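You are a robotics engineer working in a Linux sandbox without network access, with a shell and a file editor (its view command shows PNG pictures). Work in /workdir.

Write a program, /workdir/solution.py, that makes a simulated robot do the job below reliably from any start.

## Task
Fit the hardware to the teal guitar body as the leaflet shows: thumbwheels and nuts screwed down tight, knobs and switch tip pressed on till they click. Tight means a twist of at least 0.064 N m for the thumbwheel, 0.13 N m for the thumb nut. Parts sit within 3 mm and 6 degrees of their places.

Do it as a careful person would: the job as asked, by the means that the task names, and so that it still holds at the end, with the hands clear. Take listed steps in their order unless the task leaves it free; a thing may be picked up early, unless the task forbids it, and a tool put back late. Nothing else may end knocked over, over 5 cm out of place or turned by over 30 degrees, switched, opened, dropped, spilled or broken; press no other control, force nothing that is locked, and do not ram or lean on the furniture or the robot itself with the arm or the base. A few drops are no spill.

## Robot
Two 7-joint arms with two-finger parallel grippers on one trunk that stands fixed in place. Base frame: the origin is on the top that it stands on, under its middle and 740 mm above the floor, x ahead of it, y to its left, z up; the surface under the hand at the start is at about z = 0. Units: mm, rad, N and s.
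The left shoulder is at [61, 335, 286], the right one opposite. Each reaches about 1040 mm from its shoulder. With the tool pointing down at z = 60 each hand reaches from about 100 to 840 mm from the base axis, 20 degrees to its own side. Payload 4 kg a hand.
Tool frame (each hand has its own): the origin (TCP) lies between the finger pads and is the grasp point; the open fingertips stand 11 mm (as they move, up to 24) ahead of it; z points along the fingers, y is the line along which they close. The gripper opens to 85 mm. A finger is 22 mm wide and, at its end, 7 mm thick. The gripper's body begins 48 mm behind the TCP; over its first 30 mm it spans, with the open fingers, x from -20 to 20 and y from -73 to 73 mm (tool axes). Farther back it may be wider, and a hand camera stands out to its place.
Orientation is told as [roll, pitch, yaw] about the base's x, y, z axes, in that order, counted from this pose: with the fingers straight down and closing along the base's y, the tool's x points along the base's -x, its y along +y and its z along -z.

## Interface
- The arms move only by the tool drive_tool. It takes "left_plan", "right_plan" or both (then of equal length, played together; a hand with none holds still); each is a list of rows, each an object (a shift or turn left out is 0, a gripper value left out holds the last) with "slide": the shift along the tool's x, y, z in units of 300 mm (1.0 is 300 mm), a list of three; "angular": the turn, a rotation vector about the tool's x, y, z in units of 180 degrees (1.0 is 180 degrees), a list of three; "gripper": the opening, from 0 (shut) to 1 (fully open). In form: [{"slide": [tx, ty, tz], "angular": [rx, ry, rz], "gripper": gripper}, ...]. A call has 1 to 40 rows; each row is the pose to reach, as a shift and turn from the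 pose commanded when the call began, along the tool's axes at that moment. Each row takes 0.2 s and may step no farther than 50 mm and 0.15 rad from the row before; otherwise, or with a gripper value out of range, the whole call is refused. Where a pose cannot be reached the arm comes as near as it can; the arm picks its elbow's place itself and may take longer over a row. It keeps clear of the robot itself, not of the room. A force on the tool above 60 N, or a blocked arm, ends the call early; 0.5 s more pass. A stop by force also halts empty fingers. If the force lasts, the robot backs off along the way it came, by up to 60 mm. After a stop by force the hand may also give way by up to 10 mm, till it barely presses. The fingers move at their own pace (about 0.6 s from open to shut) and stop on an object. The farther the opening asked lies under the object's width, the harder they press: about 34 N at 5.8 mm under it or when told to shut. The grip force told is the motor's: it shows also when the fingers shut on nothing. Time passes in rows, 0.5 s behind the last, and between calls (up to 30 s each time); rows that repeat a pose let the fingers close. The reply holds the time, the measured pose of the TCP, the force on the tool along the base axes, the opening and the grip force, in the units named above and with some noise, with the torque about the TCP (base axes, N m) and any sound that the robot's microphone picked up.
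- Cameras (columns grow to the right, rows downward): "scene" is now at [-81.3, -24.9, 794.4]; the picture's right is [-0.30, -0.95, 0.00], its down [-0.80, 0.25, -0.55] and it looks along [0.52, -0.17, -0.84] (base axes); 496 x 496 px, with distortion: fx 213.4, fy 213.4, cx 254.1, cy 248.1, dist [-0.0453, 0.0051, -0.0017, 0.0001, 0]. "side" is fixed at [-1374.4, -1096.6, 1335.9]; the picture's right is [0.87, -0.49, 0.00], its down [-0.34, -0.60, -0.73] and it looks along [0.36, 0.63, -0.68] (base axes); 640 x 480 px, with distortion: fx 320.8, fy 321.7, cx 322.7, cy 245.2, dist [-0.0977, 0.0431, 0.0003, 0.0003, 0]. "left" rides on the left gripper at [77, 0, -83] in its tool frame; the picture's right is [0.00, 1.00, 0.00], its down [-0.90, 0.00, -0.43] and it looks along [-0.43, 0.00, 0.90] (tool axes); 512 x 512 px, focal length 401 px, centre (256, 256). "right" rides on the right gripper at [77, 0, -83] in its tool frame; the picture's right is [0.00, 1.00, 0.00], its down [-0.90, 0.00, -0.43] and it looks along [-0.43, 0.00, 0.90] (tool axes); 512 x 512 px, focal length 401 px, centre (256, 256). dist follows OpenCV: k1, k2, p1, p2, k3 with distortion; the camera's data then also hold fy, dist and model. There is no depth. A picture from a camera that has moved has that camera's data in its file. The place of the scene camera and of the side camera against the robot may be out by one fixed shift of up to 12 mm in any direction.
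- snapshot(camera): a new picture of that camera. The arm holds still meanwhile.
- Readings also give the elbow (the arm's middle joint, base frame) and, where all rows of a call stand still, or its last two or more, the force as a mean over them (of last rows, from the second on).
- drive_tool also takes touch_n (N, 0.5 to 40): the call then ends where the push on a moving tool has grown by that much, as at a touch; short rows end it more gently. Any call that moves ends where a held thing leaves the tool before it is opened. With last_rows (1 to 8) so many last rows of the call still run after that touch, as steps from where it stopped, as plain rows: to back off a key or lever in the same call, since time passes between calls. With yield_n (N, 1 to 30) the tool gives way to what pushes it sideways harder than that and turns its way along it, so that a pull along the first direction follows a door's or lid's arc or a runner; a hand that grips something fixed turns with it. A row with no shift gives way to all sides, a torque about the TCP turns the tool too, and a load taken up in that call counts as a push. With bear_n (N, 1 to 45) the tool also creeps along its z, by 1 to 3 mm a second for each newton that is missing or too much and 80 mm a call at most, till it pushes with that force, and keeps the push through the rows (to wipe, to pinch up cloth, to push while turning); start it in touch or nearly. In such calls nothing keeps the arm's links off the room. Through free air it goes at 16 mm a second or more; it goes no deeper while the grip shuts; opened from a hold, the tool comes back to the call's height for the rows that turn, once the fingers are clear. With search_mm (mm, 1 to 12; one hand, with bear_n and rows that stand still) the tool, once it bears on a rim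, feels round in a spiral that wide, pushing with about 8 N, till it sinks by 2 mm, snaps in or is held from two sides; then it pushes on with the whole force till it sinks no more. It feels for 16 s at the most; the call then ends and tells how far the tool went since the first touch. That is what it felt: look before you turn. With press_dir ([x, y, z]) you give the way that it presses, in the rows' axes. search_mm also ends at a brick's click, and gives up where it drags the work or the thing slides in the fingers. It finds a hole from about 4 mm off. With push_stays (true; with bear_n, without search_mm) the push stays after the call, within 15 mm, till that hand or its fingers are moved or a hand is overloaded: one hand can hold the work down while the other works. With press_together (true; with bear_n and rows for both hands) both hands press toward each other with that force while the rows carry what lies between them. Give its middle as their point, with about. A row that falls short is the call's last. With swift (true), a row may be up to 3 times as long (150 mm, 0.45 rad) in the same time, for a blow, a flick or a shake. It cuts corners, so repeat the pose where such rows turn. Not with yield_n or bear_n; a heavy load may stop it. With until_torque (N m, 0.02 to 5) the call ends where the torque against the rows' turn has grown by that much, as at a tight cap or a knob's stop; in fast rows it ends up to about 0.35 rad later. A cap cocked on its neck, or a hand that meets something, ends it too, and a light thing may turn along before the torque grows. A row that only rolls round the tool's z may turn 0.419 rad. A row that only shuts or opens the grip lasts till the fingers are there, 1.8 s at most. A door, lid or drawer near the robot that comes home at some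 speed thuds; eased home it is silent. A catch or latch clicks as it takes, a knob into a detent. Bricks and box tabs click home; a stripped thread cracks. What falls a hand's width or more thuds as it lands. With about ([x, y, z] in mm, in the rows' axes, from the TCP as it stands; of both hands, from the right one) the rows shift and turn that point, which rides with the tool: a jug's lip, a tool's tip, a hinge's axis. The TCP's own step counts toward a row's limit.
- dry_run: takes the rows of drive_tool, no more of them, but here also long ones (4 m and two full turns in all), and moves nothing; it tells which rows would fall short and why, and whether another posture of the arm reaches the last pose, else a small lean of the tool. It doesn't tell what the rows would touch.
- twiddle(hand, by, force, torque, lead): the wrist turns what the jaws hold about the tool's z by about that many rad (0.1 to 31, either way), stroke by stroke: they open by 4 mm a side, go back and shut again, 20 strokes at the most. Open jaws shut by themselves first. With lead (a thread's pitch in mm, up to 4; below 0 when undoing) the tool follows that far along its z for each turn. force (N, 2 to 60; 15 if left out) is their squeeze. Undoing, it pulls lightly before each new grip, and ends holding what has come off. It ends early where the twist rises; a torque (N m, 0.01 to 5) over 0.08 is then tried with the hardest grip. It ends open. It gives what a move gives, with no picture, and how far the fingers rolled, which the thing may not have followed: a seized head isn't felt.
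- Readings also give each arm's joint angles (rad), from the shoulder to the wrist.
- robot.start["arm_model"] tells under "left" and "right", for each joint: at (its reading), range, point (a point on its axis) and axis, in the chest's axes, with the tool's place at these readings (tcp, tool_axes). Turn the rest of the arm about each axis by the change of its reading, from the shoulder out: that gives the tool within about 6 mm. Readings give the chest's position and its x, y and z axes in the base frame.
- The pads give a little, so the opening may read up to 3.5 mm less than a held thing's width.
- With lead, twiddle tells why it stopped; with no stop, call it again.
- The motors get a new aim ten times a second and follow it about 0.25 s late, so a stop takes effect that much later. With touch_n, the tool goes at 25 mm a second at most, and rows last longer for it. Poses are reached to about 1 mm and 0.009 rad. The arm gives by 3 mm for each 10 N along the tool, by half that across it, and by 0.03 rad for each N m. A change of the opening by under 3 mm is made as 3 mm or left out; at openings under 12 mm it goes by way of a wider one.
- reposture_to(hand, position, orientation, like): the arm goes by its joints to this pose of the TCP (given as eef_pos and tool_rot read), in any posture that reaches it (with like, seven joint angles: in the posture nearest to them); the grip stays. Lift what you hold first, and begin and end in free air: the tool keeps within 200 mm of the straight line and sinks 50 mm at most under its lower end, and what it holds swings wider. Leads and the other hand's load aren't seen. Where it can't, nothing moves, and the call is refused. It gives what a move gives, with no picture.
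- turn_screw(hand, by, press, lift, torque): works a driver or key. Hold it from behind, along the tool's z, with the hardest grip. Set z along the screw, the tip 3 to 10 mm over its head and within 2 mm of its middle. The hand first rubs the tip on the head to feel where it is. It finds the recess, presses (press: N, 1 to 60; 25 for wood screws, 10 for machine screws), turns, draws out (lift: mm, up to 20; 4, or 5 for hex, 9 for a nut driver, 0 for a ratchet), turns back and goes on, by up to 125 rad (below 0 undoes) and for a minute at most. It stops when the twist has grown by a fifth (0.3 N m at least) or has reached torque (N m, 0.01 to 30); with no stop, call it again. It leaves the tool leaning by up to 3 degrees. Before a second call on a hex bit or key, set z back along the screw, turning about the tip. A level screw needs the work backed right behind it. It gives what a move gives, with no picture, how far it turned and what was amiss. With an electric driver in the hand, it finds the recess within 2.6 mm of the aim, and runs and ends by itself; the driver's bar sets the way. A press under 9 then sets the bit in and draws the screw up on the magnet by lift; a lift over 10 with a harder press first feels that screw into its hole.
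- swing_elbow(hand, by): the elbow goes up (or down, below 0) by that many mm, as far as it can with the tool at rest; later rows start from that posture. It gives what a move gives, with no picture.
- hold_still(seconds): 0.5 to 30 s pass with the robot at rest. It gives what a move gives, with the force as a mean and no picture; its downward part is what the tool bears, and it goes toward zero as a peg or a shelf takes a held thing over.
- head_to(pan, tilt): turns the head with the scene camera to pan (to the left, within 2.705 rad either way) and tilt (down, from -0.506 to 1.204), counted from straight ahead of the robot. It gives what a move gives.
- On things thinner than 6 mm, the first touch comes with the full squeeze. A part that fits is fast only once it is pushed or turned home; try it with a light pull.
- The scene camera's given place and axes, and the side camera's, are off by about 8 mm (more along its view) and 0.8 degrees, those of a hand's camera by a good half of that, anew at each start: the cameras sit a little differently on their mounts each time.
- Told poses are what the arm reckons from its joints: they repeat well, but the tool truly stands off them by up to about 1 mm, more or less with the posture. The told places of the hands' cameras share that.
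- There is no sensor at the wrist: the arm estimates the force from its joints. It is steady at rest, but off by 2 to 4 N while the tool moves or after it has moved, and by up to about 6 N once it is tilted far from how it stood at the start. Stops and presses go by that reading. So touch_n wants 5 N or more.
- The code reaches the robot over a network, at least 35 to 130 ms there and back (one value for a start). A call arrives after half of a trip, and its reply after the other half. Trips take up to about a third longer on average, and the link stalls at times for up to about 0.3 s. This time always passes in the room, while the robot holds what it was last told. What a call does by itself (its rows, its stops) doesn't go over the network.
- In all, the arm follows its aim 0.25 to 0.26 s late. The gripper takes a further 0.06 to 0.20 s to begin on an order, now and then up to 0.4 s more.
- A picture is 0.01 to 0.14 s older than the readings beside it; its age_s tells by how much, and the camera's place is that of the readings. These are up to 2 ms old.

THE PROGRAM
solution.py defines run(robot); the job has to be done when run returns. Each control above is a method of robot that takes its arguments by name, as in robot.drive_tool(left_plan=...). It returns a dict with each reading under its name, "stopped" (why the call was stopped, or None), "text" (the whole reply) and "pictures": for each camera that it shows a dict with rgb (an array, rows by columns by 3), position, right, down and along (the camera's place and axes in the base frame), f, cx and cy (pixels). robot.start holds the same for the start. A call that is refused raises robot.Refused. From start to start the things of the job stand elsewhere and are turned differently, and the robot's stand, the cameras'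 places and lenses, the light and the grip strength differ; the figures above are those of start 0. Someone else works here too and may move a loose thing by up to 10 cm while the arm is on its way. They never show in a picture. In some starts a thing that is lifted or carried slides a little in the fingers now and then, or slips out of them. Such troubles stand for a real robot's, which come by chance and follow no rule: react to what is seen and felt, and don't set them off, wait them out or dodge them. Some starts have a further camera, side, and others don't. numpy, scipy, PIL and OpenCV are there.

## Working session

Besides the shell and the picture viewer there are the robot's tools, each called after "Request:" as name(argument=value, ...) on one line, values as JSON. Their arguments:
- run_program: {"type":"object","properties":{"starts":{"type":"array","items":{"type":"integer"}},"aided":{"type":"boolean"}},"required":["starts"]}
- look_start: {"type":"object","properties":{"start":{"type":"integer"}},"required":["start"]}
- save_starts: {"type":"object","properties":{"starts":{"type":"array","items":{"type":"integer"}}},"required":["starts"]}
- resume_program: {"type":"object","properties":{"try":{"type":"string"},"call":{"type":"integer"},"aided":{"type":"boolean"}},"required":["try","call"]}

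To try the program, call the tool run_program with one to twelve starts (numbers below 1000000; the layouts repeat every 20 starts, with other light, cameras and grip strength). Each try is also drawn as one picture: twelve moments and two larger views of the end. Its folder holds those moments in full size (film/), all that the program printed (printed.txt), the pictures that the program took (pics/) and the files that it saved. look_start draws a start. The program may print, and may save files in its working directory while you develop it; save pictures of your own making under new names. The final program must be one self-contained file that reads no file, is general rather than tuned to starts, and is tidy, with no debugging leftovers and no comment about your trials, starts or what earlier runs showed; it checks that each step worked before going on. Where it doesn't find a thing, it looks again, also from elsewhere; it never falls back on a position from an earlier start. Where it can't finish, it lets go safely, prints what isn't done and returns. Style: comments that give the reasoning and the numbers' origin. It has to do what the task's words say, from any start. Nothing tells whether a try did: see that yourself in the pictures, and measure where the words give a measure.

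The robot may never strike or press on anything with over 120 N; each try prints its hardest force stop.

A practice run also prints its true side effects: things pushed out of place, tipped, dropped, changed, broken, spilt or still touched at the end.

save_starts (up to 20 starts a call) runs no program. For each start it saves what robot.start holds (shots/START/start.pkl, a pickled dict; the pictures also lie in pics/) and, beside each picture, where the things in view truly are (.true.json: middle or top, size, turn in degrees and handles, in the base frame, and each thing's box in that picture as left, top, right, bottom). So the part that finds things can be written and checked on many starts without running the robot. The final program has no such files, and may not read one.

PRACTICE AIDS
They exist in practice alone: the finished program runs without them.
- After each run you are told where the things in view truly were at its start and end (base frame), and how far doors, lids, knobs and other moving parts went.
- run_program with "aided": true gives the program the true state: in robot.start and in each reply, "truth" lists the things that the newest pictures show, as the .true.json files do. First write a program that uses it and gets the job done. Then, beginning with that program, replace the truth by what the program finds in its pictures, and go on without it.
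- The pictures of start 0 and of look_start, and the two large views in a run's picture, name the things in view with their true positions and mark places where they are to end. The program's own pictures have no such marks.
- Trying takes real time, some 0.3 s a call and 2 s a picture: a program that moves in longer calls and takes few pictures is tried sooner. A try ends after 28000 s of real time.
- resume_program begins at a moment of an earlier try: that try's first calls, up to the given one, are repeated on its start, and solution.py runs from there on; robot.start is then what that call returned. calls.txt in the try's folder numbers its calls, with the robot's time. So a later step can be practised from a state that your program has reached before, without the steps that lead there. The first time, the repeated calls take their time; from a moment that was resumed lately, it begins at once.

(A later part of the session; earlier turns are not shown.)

View /workdir/dev/v/b.png

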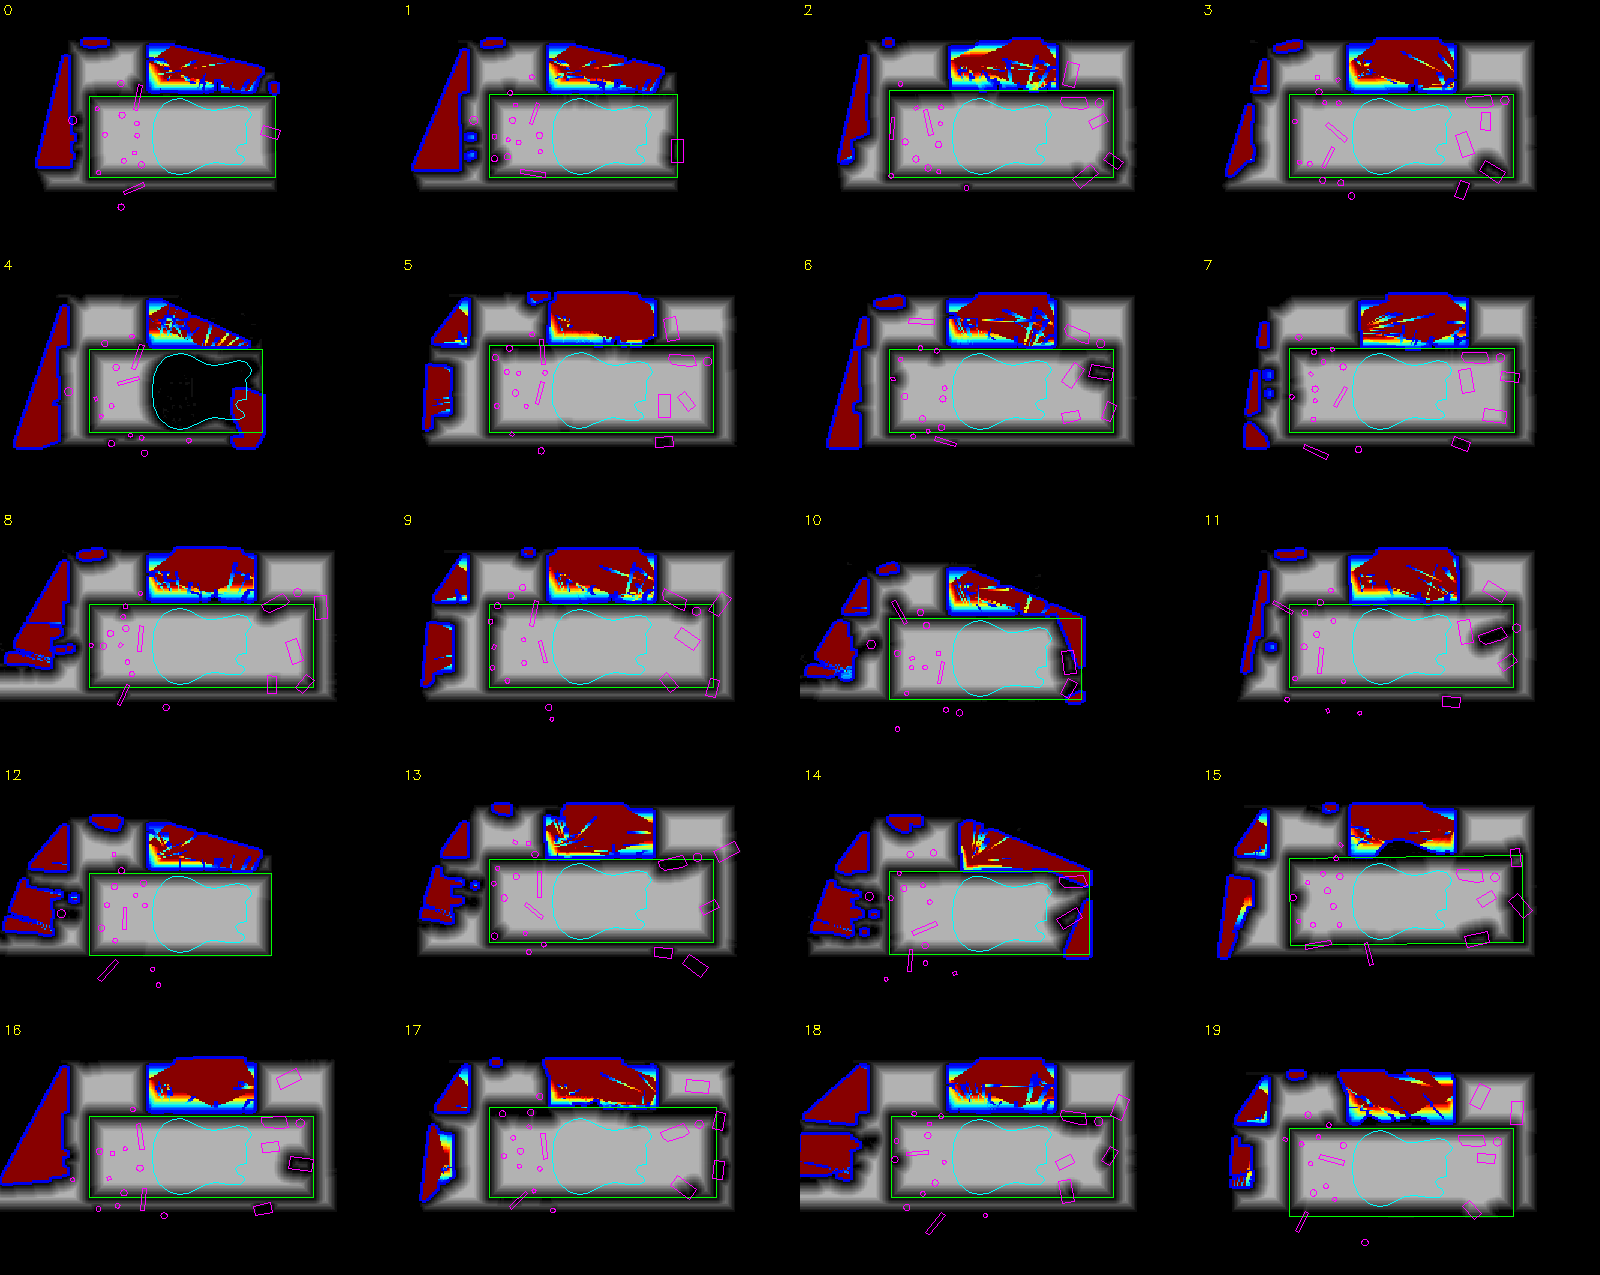

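```bash
cd /workdir; ls; wc -l src/*.py; cat src/a_head.py src/b_view.py src/c_arm.py src/d_room.py
```

```text
dev
pics
runs
shots
solution.py
src
start0
   87 src/a_head.py
  106 src/b_view.py
  209 src/c_arm.py
   61 src/d_room.py
  153 src/e_edges.py
   78 src/f_body.py
  105 src/g_parts.py
  164 src/h_find.py
  963 total
"""Fit the hardware to the teal guitar body in the leaflet's order.

Units are mm, rad and N; places are in the base frame unless a name says otherwise.
"""
import functools
import itertools
import math

import cv2
import numpy as np
from scipy import ndimage
from scipy.spatial.transform import Rotation

UP = np.array([0.0, 0.0, 1.0])


class Trouble(Exception):
    """A step did not work; the text says what was seen or felt."""


# ---------------------------------------------------------------- geometry

def wrap(angle, period=2 * math.pi):
    return (angle + period / 2) % period - period / 2


def unit(vector):
    return vector / np.maximum(np.linalg.norm(vector, axis=-1, keepdims=True), 1e-9)


def turn(rotation_vector):
    return Rotation.from_rotvec(rotation_vector).as_matrix()


def turn_z(angle):
    c, s = math.cos(angle), math.sin(angle)
    return np.array([[c, -s, 0.0], [s, c, 0.0], [0.0, 0.0, 1.0]])


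def turn_y(angle):
    c, s = math.cos(angle), math.sin(angle)
    return np.array([[c, 0.0, s], [0.0, 1.0, 0.0], [-s, 0.0, c]])


class Pose:
    """A place p and three axes, the columns of R. a @ b is b seen from the frame that holds a."""

    def __init__(self, p=(0.0, 0.0, 0.0), R=np.eye(3)):
        self.p = np.array(p, float)
        self.R = R

    def __matmul__(self, other):
        return Pose(self.apply(other.p), self.R @ other.R)

    def apply(self, points):
        return np.asarray(points, float) @ self.R.T + self.p

    def local(self, points):
        return (np.asarray(points, float) - self.p) @ self.R

    def inverse(self):
        return Pose(-self.p @ self.R, self.R.T)

    def shifted(self, by):
        return Pose(self.p + by, self.R)

    def towards(self, other, share):
        swing = Rotation.from_matrix(self.R.T @ other.R).as_rotvec()
        return Pose(self.p + share * (other.p - self.p), self.R @ turn(share * swing))

    def gap(self, other):
        """Distance and angle to another pose."""
        cosine = (np.trace(self.R.T @ other.R) - 1) / 2
        return np.linalg.norm(other.p - self.p), math.acos(min(1.0, max(-1.0, cosine)))

    @property
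    def yaw(self):
        return math.atan2(self.R[1, 0], self.R[0, 0])


def upright(p, yaw=0.0):
    return Pose(p, turn_z(yaw))


def tool_axes(heading, lean=0.0):
    """Fingers down and the camera towards heading; a lean above 0 lifts the camera's side."""
    return turn_z(heading) @ np.diag([1.0, -1.0, -1.0]) @ turn_y(lean)


# ---------------------------------------------------------------- pictures

CAMERA_TILT = math.atan2(0.43, 0.90)    # with this lean a hand camera looks straight down
HAND_CAMERA = Pose((77, 0, -83), turn_y(-CAMERA_TILT) @ turn_z(math.pi / 2))    # from the data sheet


class View:
    """One picture with its camera. grey is the colour that the mat has in this camera's pictures."""

    def __init__(self, picture):
        self.rgb = picture['rgb'].astype(np.float32)
        u, _, vt = np.linalg.svd(np.array([picture['right'], picture['down'], picture['along']]).T)
        self.camera = self.told = Pose(picture['position'], u @ vt)
        self.focal = np.array([picture['f'], picture.get('fy', picture['f'])])
        self.centre = np.array([picture['cx'], picture['cy']])
        self.dist = picture.get('dist')
        self.usable = np.pad(np.ones(np.subtract(self.rgb.shape[:2], 6), np.uint8), 3)
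        self.grey = None

    def remount(self, mount):
        """mount is the shift and the turn by which the camera stands off its told place."""
        self.camera = self.told @ Pose(mount[:3], turn(mount[3:]))
        return self

    def hide(self, corners):
        """Leave out what a convex thing with these corners covers."""
        cv2.fillConvexPoly(self.usable, cv2.convexHull(self.project(corners).astype(np.int32)), 0)

    def project(self, points):
        c = self.camera.local(points)
        xy = c[..., :2] / np.maximum(c[..., 2:], 1e-3)
        if self.dist is not None:
            k1, k2, p1, p2, k3 = self.dist
            x, y = np.moveaxis(np.clip(xy, -2, 2), -1, 0)
            r = x * x + y * y
            s = 1 + r * (k1 + r * (k2 + r * k3))
            xy = np.stack([x * s + 2 * p1 * x * y + p2 * (r + 2 * x * x),
                           y * s + 2 * p2 * x * y + p1 * (r + 2 * y * y)], -1)
        return np.clip(self.centre + self.focal * xy, -1e4, 1e4)

    def colours(self, pixels):
        return sample(self.rgb, pixels)

    def shows(self, pixels):
        return sample(self.usable, pixels, cv2.INTER_NEAREST, cv2.BORDER_CONSTANT) > 0

    def tones(self, rgb):
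        """Colours against the mat's, as logarithms: how light, how warm (red over blue), how lime."""
        red, green, blue = np.moveaxis(np.log(rgb / self.grey + 0.03), -1, 0)
        return np.stack([green, red - blue, green - (red + blue) / 2], -1)

    def footprint(self):
        """The piece of the table that it shows, up to 520 mm from the camera."""
        rays = np.array([(x, y, 1) for x in (-0.64, 0.64) for y in (-0.64, 0.6)]) @ self.camera.R.T
        corners = self.camera.p + rays * np.minimum(self.camera.p[2] / np.maximum(-rays[:, 2:], 1e-3), 520)
        return Grid(corners.min(0)[:2], corners.max(0)[:2], 1)

    def directions(self):
        return directions(self.rgb, 1.3, 1.2)


def directions(picture, blur, grain):
    """The direction of the edge at each pixel, as cosine and sine of its doubled angle.

    Doubling makes dark-to-light and light-to-dark alike. The length is about 1 for any slope steeper
    than grain (levels a pixel), so that black on grey counts like white on grey."""
    picture = cv2.GaussianBlur(picture, (0, 0), blur)
    dx, dy = cv2.Sobel(picture, -1, 1, 0, scale=1 / 8), cv2.Sobel(picture, -1, 0, 1, scale=1 / 8)
    xx, yy, xy = (cv2.transform(a * b, np.ones((1, 3))) for a, b in ((dx, dx), (dy, dy), (dx, dy)))
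    return np.dstack([yy - xx, -2 * xy]) / (xx + yy + grain ** 2)[..., None]


def sample(image, pixels, how=cv2.INTER_LINEAR, border=cv2.BORDER_REPLICATE):
    """The image's values at pixels (..., 2). remap takes only 32767 a side, hence the folding."""
    flat = np.asarray(pixels, np.float32).reshape(-1, 2)
    folded = np.resize(flat, (len(flat) // 256 + 1, 256, 2))
    values = cv2.remap(image, folded, None, how, borderMode=border)
    return values.reshape((-1,) + image.shape[2:])[:len(flat)].reshape(pixels.shape[:-1] + image.shape[2:])


class Grid:
    """Square cells on a level plane; the first index runs along x."""

    def __init__(self, low, high, cell):
        self.low, self.cell = np.array(low, float), cell
        self.xy = np.stack(np.meshgrid(np.arange(low[0], high[0], cell),
                                       np.arange(low[1], high[1], cell), indexing='ij'), -1)
        self.shape = self.xy.shape[:2]

    def at(self, z):
        return np.dstack([self.xy, np.full(self.shape, float(z))])

    def pixels(self, points):
        return ((np.asarray(points)[..., :2] - self.low) / self.cell)[..., ::-1]

    def lookup(self, values, points):
        return sample(values, self.pixels(points), cv2.INTER_NEAREST)

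    def fill(self, *polygons):
        mask = np.zeros(self.shape, np.uint8)
        for polygon in polygons:
            cv2.fillPoly(mask, [np.round(self.pixels(polygon) * 16).astype(np.int32)], 1, shift=4)
        return mask


# ---------------------------------------------------------------- arms

UPPER_ARM, FOREARM, WRIST_TO_TCP = 421.0, 314.0, 309.0    # from robot.start["arm_model"]
SHOULDERS = {'left': np.array([60.0, 330.0, 286.0]), 'right': np.array([60.0, -330.0, 286.0])}
ROW_MM, ROW_RAD = 45.0, 0.135   # a tenth under the limits of one row
FULL_OPEN = 85.0
PAD_HALF = 11.0                 # half a finger's width


def tip_reach(opening):
    """How far the fingertips stand ahead of the TCP: 11 mm when open, on 57 mm parallel links."""
    return math.sqrt(57.0 ** 2 - (opening / 2 - 5.9) ** 2) - 32.8


def hand_balls(opening):
    """The hand as balls (x, y, z, radius) in the tool frame. The fingers' are points on their edges."""
    tip, inner = tip_reach(opening), opening / 2
    balls = []
    for side in (-1, 1):
        # A pad is 7 to 8 mm thick; 6.5 mm up its backing makes that 13 mm.
        balls += [(x, side * y, z, 1.0) for x in (-PAD_HALF, 0, PAD_HALF)
                  for y, z in ((inner, tip), (inner + 8, tip), (inner + 13, tip - 6.5), (inner + 14, tip - 22))]
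        balls += [(0, side * (inner + 10), tip - 42, 18.0), (0, side * (38 + opening / 6), -52, 23.0)]
    balls += [(0, 0, -70, 30.0), (-34, 0, -103, 30.0), (60, 0, -105, 26.0), (85, 0, -97, 24.0), (52, 0, -160, 34.0)]
    balls += [(0, 0, -z, 47.0) for z in (112, 150, 190, 230, 270, 309)]
    return np.array(balls)


def hand_corners(opening):
    """Convex pieces, in the tool frame, that cover what the hand's camera sees of the hand."""
    tip, inner = tip_reach(opening), opening / 2
    section = ((inner - 1, tip + 2), (inner + 11, tip + 2), (inner + 17, tip - 6), (inner - 1, tip - 60),
               (inner + 45, tip - 38), (inner + 70, tip - 60))
    fingers = [[(x, side * y, z) for x in (-14, 14) for y, z in section] for side in (-1, 1)]
    return fingers + [[(x, y, -46) for x in (0, 22) for y in (-50, 50)]]


def radius_for(shoulder_angle, rise):
    """How far out the wrist is, at this rise over the shoulder, when the upper arm leans out by that angle."""
    drop = UPPER_ARM * math.cos(shoulder_angle) - rise
    return UPPER_ARM * math.sin(shoulder_angle) + math.sqrt(max(FOREARM ** 2 - drop ** 2, 0.0))


def rows_along(path):
    """Cut a finely sampled path into rows that keep within a row's limits."""
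    gaps = [a.gap(b) for a, b in zip(path, path[1:])]
    run = np.cumsum([0.0] + [max(d / ROW_MM, a / ROW_RAD) + 1e-9 for d, a in gaps])
    places = np.interp(np.linspace(0, run[-1], math.ceil(run[-1]) + 1)[1:], run, np.arange(len(path)))
    index = np.minimum(places.astype(int), len(path) - 2)
    return [path[i].towards(path[i + 1], place - i) for i, place in zip(index, places)]


def straight(start, goal, step=ROW_MM):
    distance, angle = start.gap(goal)
    count = max(1, math.ceil(max(distance / step, angle / ROW_RAD)))
    return [start.towards(goal, (k + 1) / count) for k in range(count)]


class Arm:
    """One arm with its gripper and camera. aim is the pose last commanded, from which rows count."""

    def __init__(self, robot, name):
        self.robot, self.name = robot, name
        self.side = 1 if name == 'left' else -1
        self.shoulder = SHOULDERS[name]
        self.reply = robot.start
        self.aim = self.pose
        self.mount = np.zeros(6)
        self.body = None        # the body's pose as this arm reckons it, once its camera is calibrated

    def read(self, key):
        return np.array(self.reply[f'{self.name}_{key}'], float)

    @property
    def pose(self):
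        axes = Rotation.from_euler('xyz', self.read('tool_rot')).as_matrix() @ np.diag([-1.0, 1.0, -1.0])
        return Pose(self.read('eef_pos'), axes)

    @property
    def width(self):
        return float(self.read('gripper_width'))

    def look(self):
        picture = self.robot.snapshot(camera=self.name)['pictures'][self.name]
        return View(picture, self.mount, finger_mask(min(self.width, FULL_OPEN)))

    def plan(self, rows, opening=None):
        plan, before = [], np.zeros(3)
        for pose in rows:
            step = self.aim.inverse() @ pose
            angular = Rotation.from_matrix(step.R).as_rotvec()
            # Past half a turn the vector has to grow on instead of flipping over.
            before = min(angular, angular - 2 * math.pi * unit(angular), key=lambda v: np.linalg.norm(v - before))
            row = {'slide': (step.p / 300).tolist(), 'angular': (before / math.pi).tolist()}
            if opening is not None:
                row['gripper'] = min(max(opening / FULL_OPEN, 0.0), 1.0)
            plan.append(row)
        return {f'{self.name}_plan': plan}

    def drive(self, rows, opening=None, **options):
        """Play the rows. Returns why they ended early, or None."""
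        while rows:
            # Rows are given as turns from the call's first pose; beyond 2.8 rad a new call is begun.
            count = next((k for k, row in enumerate(rows[:40]) if k and self.aim.gap(row)[1] > 2.8), 40)
            batch, rows = rows[:count], rows[count:]
            self.reply = self.robot.drive_tool(**self.plan(batch, opening), **options)
            self.aim = batch[-1]
            stopped = self.reply['stopped'] or ('out of reach' if 'out of reach' in self.reply['text'] else None)
            if stopped or 'bear_n' in options:
                self.rest()
                return stopped
        return None

    def rest(self):
        """Let the arm come to rest and count on from where it stands."""
        self.reply = self.robot.hold_still(seconds=0.5)
        self.aim = self.pose

    def can_follow(self, rows):
        """Ask the robot. dry_run takes only 40 rows, but long ones, so the rows are thinned out."""
        every = math.ceil(len(rows) / 40)
        return 'every row is in reach' in self.robot.dry_run(**self.plan(rows[::-every][::-1]))['text']

    def elbow_for(self, pose):
        """The wrist's middle, and the elbow's place when it stands straight above the line to it."""
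        wrist = pose.p - WRIST_TO_TCP * pose.R[:, 2]
        offset = wrist - self.shoulder
        distance, radius = np.linalg.norm(offset), max(math.hypot(*offset[:2]), 1e-6)
        cosine = (UPPER_ARM ** 2 + distance ** 2 - FOREARM ** 2) / (2 * UPPER_ARM * distance)
        rise = math.atan2(offset[2], radius) + math.acos(min(1.0, cosine))
        return wrist, self.shoulder + UPPER_ARM * np.append(offset[:2] / radius * math.cos(rise), math.sin(rise))

    def joints_for(self, pose):
        """Rough joint angles for a pose with the elbow up; the two twisting joints stay at 0."""
        wrist, elbow = self.elbow_for(pose)
        _, azimuth, _, _, _, roll = self.polar(pose)
        upper, fore = unit(elbow - self.shoulder), unit(wrist - elbow)
        return [-self.side * azimuth, math.atan2(upper @ turn_z(azimuth)[:, 0], upper[2]), 0.0,
                math.acos(min(1.0, upper @ fore)), 0.0, math.acos(min(1.0, fore @ pose.R[:, 2])), -self.side * roll]

    def strain(self, pose):
        """0 for a comfortable pose, more near joint limits and singular postures, infinite beyond."""
        distance = np.linalg.norm(pose.p - WRIST_TO_TCP * pose.R[:, 2] - self.shoulder)
        # The elbow's range allows 244 to 735 mm from shoulder to wrist.
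        if not 252 < distance < 724:
            return math.inf
        swing, shoulder, _, _, _, bend, roll = self.joints_for(pose)
        if abs(swing) > 2.4 or shoulder < 0.05 or bend > 1.92 or abs(roll) > 2.65:
            return math.inf
        return (max(0.0, 290 - distance) / 60 + max(0.0, distance - 680) / 60 + 8 * max(0.0, 0.22 - shoulder)
                + 3 * max(0.0, 0.45 - bend) + 0.1 * abs(roll) + 1.5 * max(0.0, abs(roll) - 1.9))

    def polar(self, pose):
        """A pose as the arm sees it: the wrist's radius and azimuth about the shoulder, the TCP's
        height, and the tool's tilt (two values) and roll against the arm's upright plane."""
        offset = pose.p - WRIST_TO_TCP * pose.R[:, 2] - self.shoulder
        azimuth = math.atan2(offset[1], offset[0])
        axes = turn_z(-azimuth) @ pose.R
        across = math.hypot(axes[0, 2], axes[1, 2])
        tilt = np.array([axes[1, 2], -axes[0, 2], 0.0]) * math.atan2(across, -axes[2, 2]) / max(across, 1e-9)
        level = turn(-tilt) @ axes
        return np.array([math.hypot(*offset[:2]), azimuth, pose.p[2], tilt[0], tilt[1],
                         math.atan2(level[1, 0], level[0, 0])])

    def from_polar(self, polar):
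        radius, azimuth, z, tilt_x, tilt_y, roll = polar
        axes = turn_z(azimuth) @ turn([tilt_x, tilt_y, 0.0]) @ tool_axes(roll)
        p = self.shoulder + turn_z(azimuth)[:, 0] * radius + WRIST_TO_TCP * axes[:, 2]
        return Pose([p[0], p[1], z], axes)

    def routes(self, goal, height):
        """Paths to goal that rise to height, swing round the shoulder and come down again.

        The roll goes the way that the last joint allows, not the shortest way. The swing keeps the
        upper arm leaning out, since upright it is singular and may flip over. Its forms (direct,
        radius first, azimuth first) give a choice of ways past the mast."""
        def raised(pose):
            back = max(0.0, min(height, pose.p[2] + 60) - pose.p[2]) / max(-pose.R[2, 2], 0.5)
            clear = pose.shifted(-pose.R[:, 2] * back)
            polar = self.polar(clear)
            polar[2] = max(polar[2], height)
            rise = polar[2] - WRIST_TO_TCP * pose.R[2, 2] - self.shoulder[2]
            polar[0] = min(max(polar[0], radius_for(0.22, rise)), math.sqrt(max(726 ** 2 - rise ** 2, 0.0)))
            return clear, polar

        (leave, start), (arrive, end) = raised(self.aim), raised(goal)
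        last_joint = -self.side * self.read('joint angles')[6]
        start[5] = last_joint + wrap(start[5] - last_joint)
        for corner in ((start + end) / 2, np.r_[end[0], start[1], end[2:]], np.r_[start[0], end[1], start[2:]]):
            swing = [self.from_polar(a + share * (b - a))
                     for a, b in ((start, corner), (corner, end)) for share in np.linspace(0, 1, 12)]
            yield rows_along([self.aim, leave] + swing + [arrive, goal])

    def balls(self, poses, hand):
        """Hand, forearm and upper arm as balls in the base frame, one set for each pose."""
        sets = []
        for pose in poses:
            wrist, elbow = self.elbow_for(pose)
            links = [wrist + (elbow - wrist) * k / 4 for k in (1, 2, 3, 4)]
            links += [elbow + (self.shoulder - elbow) * k / 5 for k in (1, 2)]
            sets.append(np.vstack([pose.apply(hand[:, :3]), links]))
        return np.array(sets), np.r_[hand[:, 3], np.full(6, 60.0)]

    def as_obstacles(self):
        pose, elbow = self.pose, self.read('elbow')
        wrist = pose.p - WRIST_TO_TCP * pose.R[:, 2]
        return [Rod(self.shoulder, elbow, 70), Rod(elbow, wrist, 70), Rod(wrist, pose.p, 100)]


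# ---------------------------------------------------------------- obstacles

AMPLE = 12.0    # a gap beyond which more room is no gain


class Rod:
    def __init__(self, start, end, radius):
        self.start, self.span, self.radius = np.array(start, float), np.subtract(end, start), radius

    def gaps(self, centres, radii):
        offset = centres - self.start
        share = np.clip(offset @ self.span / (self.span @ self.span), 0, 1)
        return np.linalg.norm(offset - share[..., None] * self.span, axis=-1) - self.radius - radii


class Prism:
    """A polygon, widened by a margin, that stands on the table and reaches up to top."""

    def __init__(self, polygon, top, margin=0.0):
        self.polygon, self.top, self.margin = np.asarray(polygon, float)[:, :2], top, margin
        self.middle = self.polygon.mean(0)
        self.radius = np.linalg.norm(self.polygon - self.middle, axis=1).max()

    def gaps(self, centres, radii):
        above = np.maximum(centres[..., 2] - self.top, 0)
        level = np.maximum(np.linalg.norm(centres[..., :2] - self.middle, axis=-1) - self.radius, 0)
        # Only near balls are worth the exact distance.
        near = np.hypot(level, above) < radii + 30
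        offset = centres[near][:, None, :2] - self.polygon
        edges = np.roll(self.polygon, -1, 0) - self.polygon
        share = np.clip((offset * edges).sum(-1) / (edges * edges).sum(-1), 0, 1)
        crossed = (offset[..., 1] < 0) != (offset[..., 1] < edges[:, 1])
        crossed &= (offset[..., 0] * edges[:, 1] < offset[..., 1] * edges[:, 0]) == (edges[:, 1] > 0)
        level[near] = np.linalg.norm(offset - share[..., None] * edges, axis=-1).min(1) * (crossed.sum(1) % 2 == 0)
        gaps = np.hypot(np.maximum(level - self.margin, 0), above) - radii
        # Heights are known well, so whatever passes over the top is as good as clear.
        return np.where(above > radii, np.maximum(gaps, AMPLE), gaps)


def hull(points):
    return cv2.convexHull(np.asarray(points, np.float32)[:, :2].copy())[:, 0].astype(float)


def circle(diameter, x=0.0, y=0.0, corners=24):
    """The polygon whose sides touch the circle."""
    angles, radius = np.arange(corners) * 2 * math.pi / corners, diameter / 2 / math.cos(math.pi / corners)
    return np.stack([x + radius * np.cos(angles), y + radius * np.sin(angles)], 1)


def box(length, width, x=0.0, y=0.0):
    return np.array([(-1, -1), (1, -1), (1, 1), (-1, 1)]) * [length / 2, width / 2] + [x, y]


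# The robot's fixed parts, measured in its own pictures: the mast's foot, bracket, pole and head,
# and each arm's column with the socket box behind it.
ROBOT_FEET = [Prism(circle(104), 50), Prism(box(150, 66, -18), 118)]
ROBOT_FEET += [Prism(polygon, top) for x, y, _ in SHOULDERS.values()
               for polygon, top in ((circle(96, x, y), 335), (box(50, 70, x - 40, y), 130))]
MAST = [Rod((0, 0, 100), (-170, 0, 700), 25), Rod((-170, 0, 700), (-90, 0, 800), 80)]
```

```bash
cd /workdir; cat src/e_edges.py src/f_body.py
```

```text
# ---------------------------------------------------------------- fitting shapes to edges

class Edges:
    """Points on a thing's edges, each with the edge's direction and the normals of its two faces.

    A smooth edge, as between the facets of a cylinder, shows only where it is the silhouette."""

    def __init__(self, points, tangents, faces, smooth):
        self.points, self.tangents, self.faces, self.smooth = points, tangents, faces, smooth

    def __add__(self, other):
        return Edges(*map(np.concatenate, zip(vars(self).values(), vars(other).values())))

    def __getitem__(self, chosen):
        return Edges(*(values[chosen] for values in vars(self).values()))

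    def moved(self, pose):
        return Edges(pose.apply(self.points), self.tangents @ pose.R.T, self.faces @ pose.R.T, self.smooth)

    def seen_from(self, eye):
        facing = (unit(eye - self.points)[:, None] * self.faces).sum(-1)
        return np.where(self.smooth, facing.prod(1) < 0, facing.max(1) > 0.2)


def join(edges):
    return functools.reduce(Edges.__add__, edges)


def edge(start, end, faces, smooth=False):
    count = math.ceil(np.linalg.norm(end - start) / 3)
    points = start + np.outer((np.arange(count) + 0.5) / count, end - start)
    return Edges(points, np.tile(unit(end - start), (count, 1)), np.tile(faces, (count, 1, 1)), np.full(count, smooth))


def lifted(polygon, z):
    return np.column_stack([polygon, np.full(len(polygon), float(z))])


def rim(polygon, z, face=UP, walled=False):
    """The edge round a counter-clockwise polygon on a level face; walled if the face ends there."""
    corners = lifted(polygon, z)
    return join(edge(a, b, [face, np.cross(unit(b - a), UP) if walled else face])
                for a, b in zip(corners, np.roll(corners, -1, 0)))


def solid(polygon, low, high):
    corners = lifted(polygon, low)
    walls = np.cross(unit(np.roll(corners, -1, 0) - corners), UP)
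    uprights = [edge(corner, corner + (high - low) * UP, faces, len(polygon) > 8)
                for corner, faces in zip(corners, zip(walls, np.roll(walls, 1, 0)))]
    return join([rim(polygon, high, UP, True), rim(polygon, low, -UP, True), *uprights])


def contrast(steps):
    return np.linalg.norm(steps, axis=-1)


def trace(view, edges, reach, strength=contrast):
    """Look across each edge, up to reach pixels, for the strongest step in colour.

    Returns which points are in view, the pixels found, the direction searched and the strengths."""
    pixels = view.project(edges.points)
    along = unit(view.project(edges.points + 0.1 * edges.tangents) - pixels)
    across = along[:, ::-1] * [-1, 1]
    shown = view.shows(pixels) & edges.seen_from(view.camera.p)
    pixels, along, across = pixels[shown], along[shown], across[shown]
    offsets = np.arange(-reach - 1, reach + 1.1, 0.25)
    lines = pixels[:, None] + offsets[:, None] * across[:, None]
    profile = sum(view.colours(lines + k * along[:, None]) for k in (-1, 0, 1)) / 3
    steps, offsets = strength(profile[:, 8:] - profile[:, :-8]), offsets[4:-4]
    # Of two edges the nearer is preferred, and a slope at the window's end is no edge.
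    peaks = (steps[:, 1:-1] >= steps[:, :-2]) & (steps[:, 1:-1] > steps[:, 2:])
    merit = peaks * steps[:, 1:-1] / (1 + 2 * (offsets[1:-1] / reach) ** 2)
    row, k = np.arange(len(steps)), merit.argmax(1) + 1
    before, best, after = steps[row, k - 1], steps[row, k], steps[row, k + 1]
    fine = np.clip(0.125 * (before - after) / np.minimum(before - 2 * best + after, -1e-6), -0.2, 0.2)
    return shown, pixels + (offsets[k] + fine)[:, None] * across, across, np.maximum(best, 0) * peaks.any(1)


def fit_edges(scene, spread, reaches, strength=contrast):
    """Find the values x for which scene(x), a list of (view, edges), lies on the pictures' edges.

    spread is how far each value may be expected from 0. Returns x and, for each view, the number
    of points in view and how many of them lie on an edge."""
    spread = np.maximum(spread, 1e-6)
    x = np.zeros(len(spread))
    for reach in reaches:
        traced = [trace(view, edges, reach, strength) for view, edges in scene(x)]

        def misses(values):
            return np.concatenate([((view.project(edges.points[shown]) - pixels) * across).sum(1)
                                   for (view, edges), (shown, pixels, across, _) in zip(scene(values), traced)])

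        miss = misses(x)
        slopes = np.stack([misses(x + step) - miss for step in np.diag(spread) * 1e-3], 1) * 1e3
        clear = clearness(np.concatenate([t[3] for t in traced]))
        # Cauchy weights; the fit is linear enough to keep one set of slopes while they settle.
        step = np.zeros(len(x))
        for scale in (reach, reach / 2, reach / 4, reach / 4, reach / 4):
            weights = clear / (scale ** 2 + (miss + slopes @ step) ** 2)
            step = -np.linalg.solve(slopes.T * weights @ slopes + np.eye(len(x)), slopes.T * weights @ miss + x / spread)
        x = x + step * spread
    on_edge = clear * np.exp(-(miss + slopes @ step) ** 2 / 2)
    counts = [len(t[3]) for t in traced]
    return x, np.array(counts), np.array([part.sum() for part in np.split(on_edge, np.cumsum(counts)[:-1])])


def clearness(strength):
    """0 to 1. The pictures' grain makes steps of up to about 8 of 255 levels."""
    return strength ** 4 / (strength ** 4 + 12.0 ** 4)


def nudged(pose, x, axes=np.eye(3)):
    """The pose shifted by x[:3] and turned about its origin by x[3:6], both along these axes."""
    return Pose(pose.p + axes @ x[:3], turn(axes @ x[3:6]) @ pose.R)


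def nudges(pose, axes=np.eye(3), **ranges):
    """The pose nudged in all combinations of the values given for x, y, z, roll, pitch and yaw."""
    values = [ranges.get(name, [0]) for name in ('x', 'y', 'z', 'roll', 'pitch', 'yaw')]
    return [nudged(pose, np.array(x, float), axes) for x in itertools.product(*values)]


def agreement(view, edges, poses):
    """For each pose, the sum of how well the picture's edges run along these; each counts up to 1."""
    pixels, ahead = (view.project(np.array([pose.apply(points) for pose in poses]))
                     for points in (edges.points, edges.points + 0.1 * edges.tangents))
    dx, dy = np.moveaxis(unit(ahead - pixels), -1, 0)
    doubled = np.stack([dx * dx - dy * dy, 2 * dx * dy], -1)
    return ((sample(view.directions, pixels) * doubled).sum(-1) * view.shows(pixels)).sum(-1)


def locate(views, edges, guesses, spread, axes=np.eye(3)):
    """Fit a rigid shape to the pictures, from the best of the guesses at its pose.

    Returns the pose and, for each view, a match from 0 to 1: the share of the edges that lie where
    the pose puts them and run its way. What is out of view counts against it beyond half of the shape."""
    def facing(view, pose):
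        return edges[edges.moved(pose).seen_from(view.camera.p)]

    middle = guesses[len(guesses) // 2]
    start = guesses[np.argmax(sum(agreement(view, facing(view, middle), guesses) for view in views))]

    def scene(x):
        moved = edges.moved(nudged(start, x, axes))
        return [(view, moved) for view in views]

    x, shown, found = fit_edges(scene, spread, (4, 3, 2, 2))
    pose = nudged(start, x, axes)
    along = np.array([max(0, agreement(view, facing(view, pose), [pose])[0]) for view in views])
    return pose, np.sqrt(found * along) / np.maximum(shown, [len(facing(view, pose).points) / 2 + 1 for view in views])


# ---------------------------------------------------------------- the guitar body

# The body's frame: the origin is the middle of the bridge pickup's cavity on the top face, x points
# to the neck. All sizes were measured in the hand cameras' pictures.
MAT_TOP, BODY_TOP = 2.0, 46.0
OUTLINE = np.array([
    (-187, 0), (-182, 55), (-165, 98), (-135, 132), (-100, 148), (-70, 151), (-35, 141), (5, 119), (35, 107),
    (65, 105), (110, 114), (160, 125), (190, 117), (212, 88), (205, 70), (188, 50), (190, 27), (190, -30),
    (160, -35), (146, -50), (155, -68), (178, -82), (182, -98), (165, -112), (120, -112), (65, -105),
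    (30, -111), (-10, -132), (-45, -148), (-80, -152), (-120, -141), (-160, -106), (-181, -58)], float)
CAVITIES = [box(39.3, 71.2), box(39.3, 71.2, 97)]
NECK_POCKET = box(50, 53.7, 153.1)
POCKET_EDGES = rim(NECK_POCKET, 0)[rim(NECK_POCKET, 0).points[:, 0] < 175]     # it is open towards the neck
RECESS_EDGES = rim(CAVITIES[0], 0) + rim(CAVITIES[1], 0) + POCKET_EDGES
POSTS, STUDS = [(-41, -37), (-41, 37)], [(-91, -41), (-91, 41)]
POTS = [(-13, -98), (-63, -116), (-113, -106), (-148, -68)]
PINS, SWITCH = [(52, -72), (112, -75)], (152, 84)
# What stands on the body, as (polygon, foot, top). Shafts show 0.5 mm thinner than they are.
FITTINGS = [(circle(diameter, *at, corners=16), low, high) for places, diameter, low, high in (
    (POSTS, 12, 0, 2), (POSTS, 4.5, 2, 19.5), (STUDS, 5.5, 0, 30), (POTS, 5.3, 2, 13.5),
    (PINS, 12, 0, 6), (PINS, 3.5, 6, 13.5), ([SWITCH], 11, 0, 6), ([SWITCH], 3, 6, 20)) for at in places]
FITTINGS += [(circle(11, corners=6)[::-1, ::-1] + at, 0, 2) for at in POTS]
LANDMARKS = join([RECESS_EDGES, *(solid(*fitting) for fitting in FITTINGS)])


def wood_to_teal(steps):
    return steps @ [-1.0, 1.0, 1.0]


def spot_body(view, grid, yaws):
    """Match the outline to the picture's teal. Returns the score (about 1 for the body) and the pose."""
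    pixels = view.project(grid.at(BODY_TOP))
    red, green, blue = np.moveaxis(view.colours(pixels), -1, 0)
    teal = (green > 1.15 * red + 3) & (blue > 1.03 * red)
    # The varnish mirrors the lamps, so white counts neither for nor against.
    glare = np.minimum(red, blue) > (np.median(green[teal]) if teal.any() else 255)
    evidence = (np.where(teal, 1.0, np.where(glare, 0.0, -1.0)) * view.shows(pixels)).astype(np.float32)
    patch = Grid((-260, -260), (260 + grid.cell / 2,) * 2, grid.cell)
    border = np.ones((int(40 / grid.cell) | 1,) * 2)
    matches = []
    for yaw in yaws:
        outline, *recesses = [polygon @ turn_z(yaw)[:2, :2].T for polygon in [OUTLINE, NECK_POCKET] + CAVITIES]
        inside = patch.fill(outline)
        template = (1.5 * inside - 0.5 * cv2.dilate(inside, border) - 4.0 * patch.fill(*recesses)) / inside.sum()
        scores = cv2.filter2D(evidence, -1, template.astype(np.float32), borderType=cv2.BORDER_CONSTANT)
        matches.append((scores.max(), upright([*grid.xy.reshape(-1, 2)[scores.argmax()], BODY_TOP], yaw)))
    return max(matches, key=lambda match: match[0])


def respot_body(view, body, reach):
    grid = Grid(body.p[:2] - 260 - reach, body.p[:2] + 260 + reach, 3)
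    return spot_body(view, grid, body.yaw + np.radians(np.arange(-30, 31, 2)))


def calibrate(views, body):
    """Fit the camera's mount and the body's pose to the recesses' edges, seen from all round.

    Returns both, and the share of the edges that were found where the fit puts them."""
    def scene(x):
        edges = RECESS_EDGES.moved(nudged(body, x[6:]))
        return [(view.remount(x[:6]), edges) for view in views]

    spread = [6, 6, 8, 0.012, 0.012, 0.012, 10, 10, 3, 0, 0, 0.05]
    x, shown, found = fit_edges(scene, spread, (25, 25, 20, 16, 12, 8, 6, 4, 3, 2), wood_to_teal)
    scene(x)
    return x[:6], nudged(body, x[6:]), found.sum() / max(shown.sum(), 1)


def mat_colour(views, body):
    """The mat is the dull, dark ground round the body."""
    around = body.apply(lifted(np.vstack([OUTLINE * 1.12, OUTLINE * 1.2]), MAT_TOP - BODY_TOP))
    colours = np.vstack([view.colours(view.project(around))[view.shows(view.project(around))] for view in views])
    dull = (colours.max(1) < 1.35 * colours.min(1)) & (colours[:, 1] < 140)
    if dull.sum() < 8:
        raise Trouble('the mat round the body is not in view')
    return np.median(colours[dull], 0)
```

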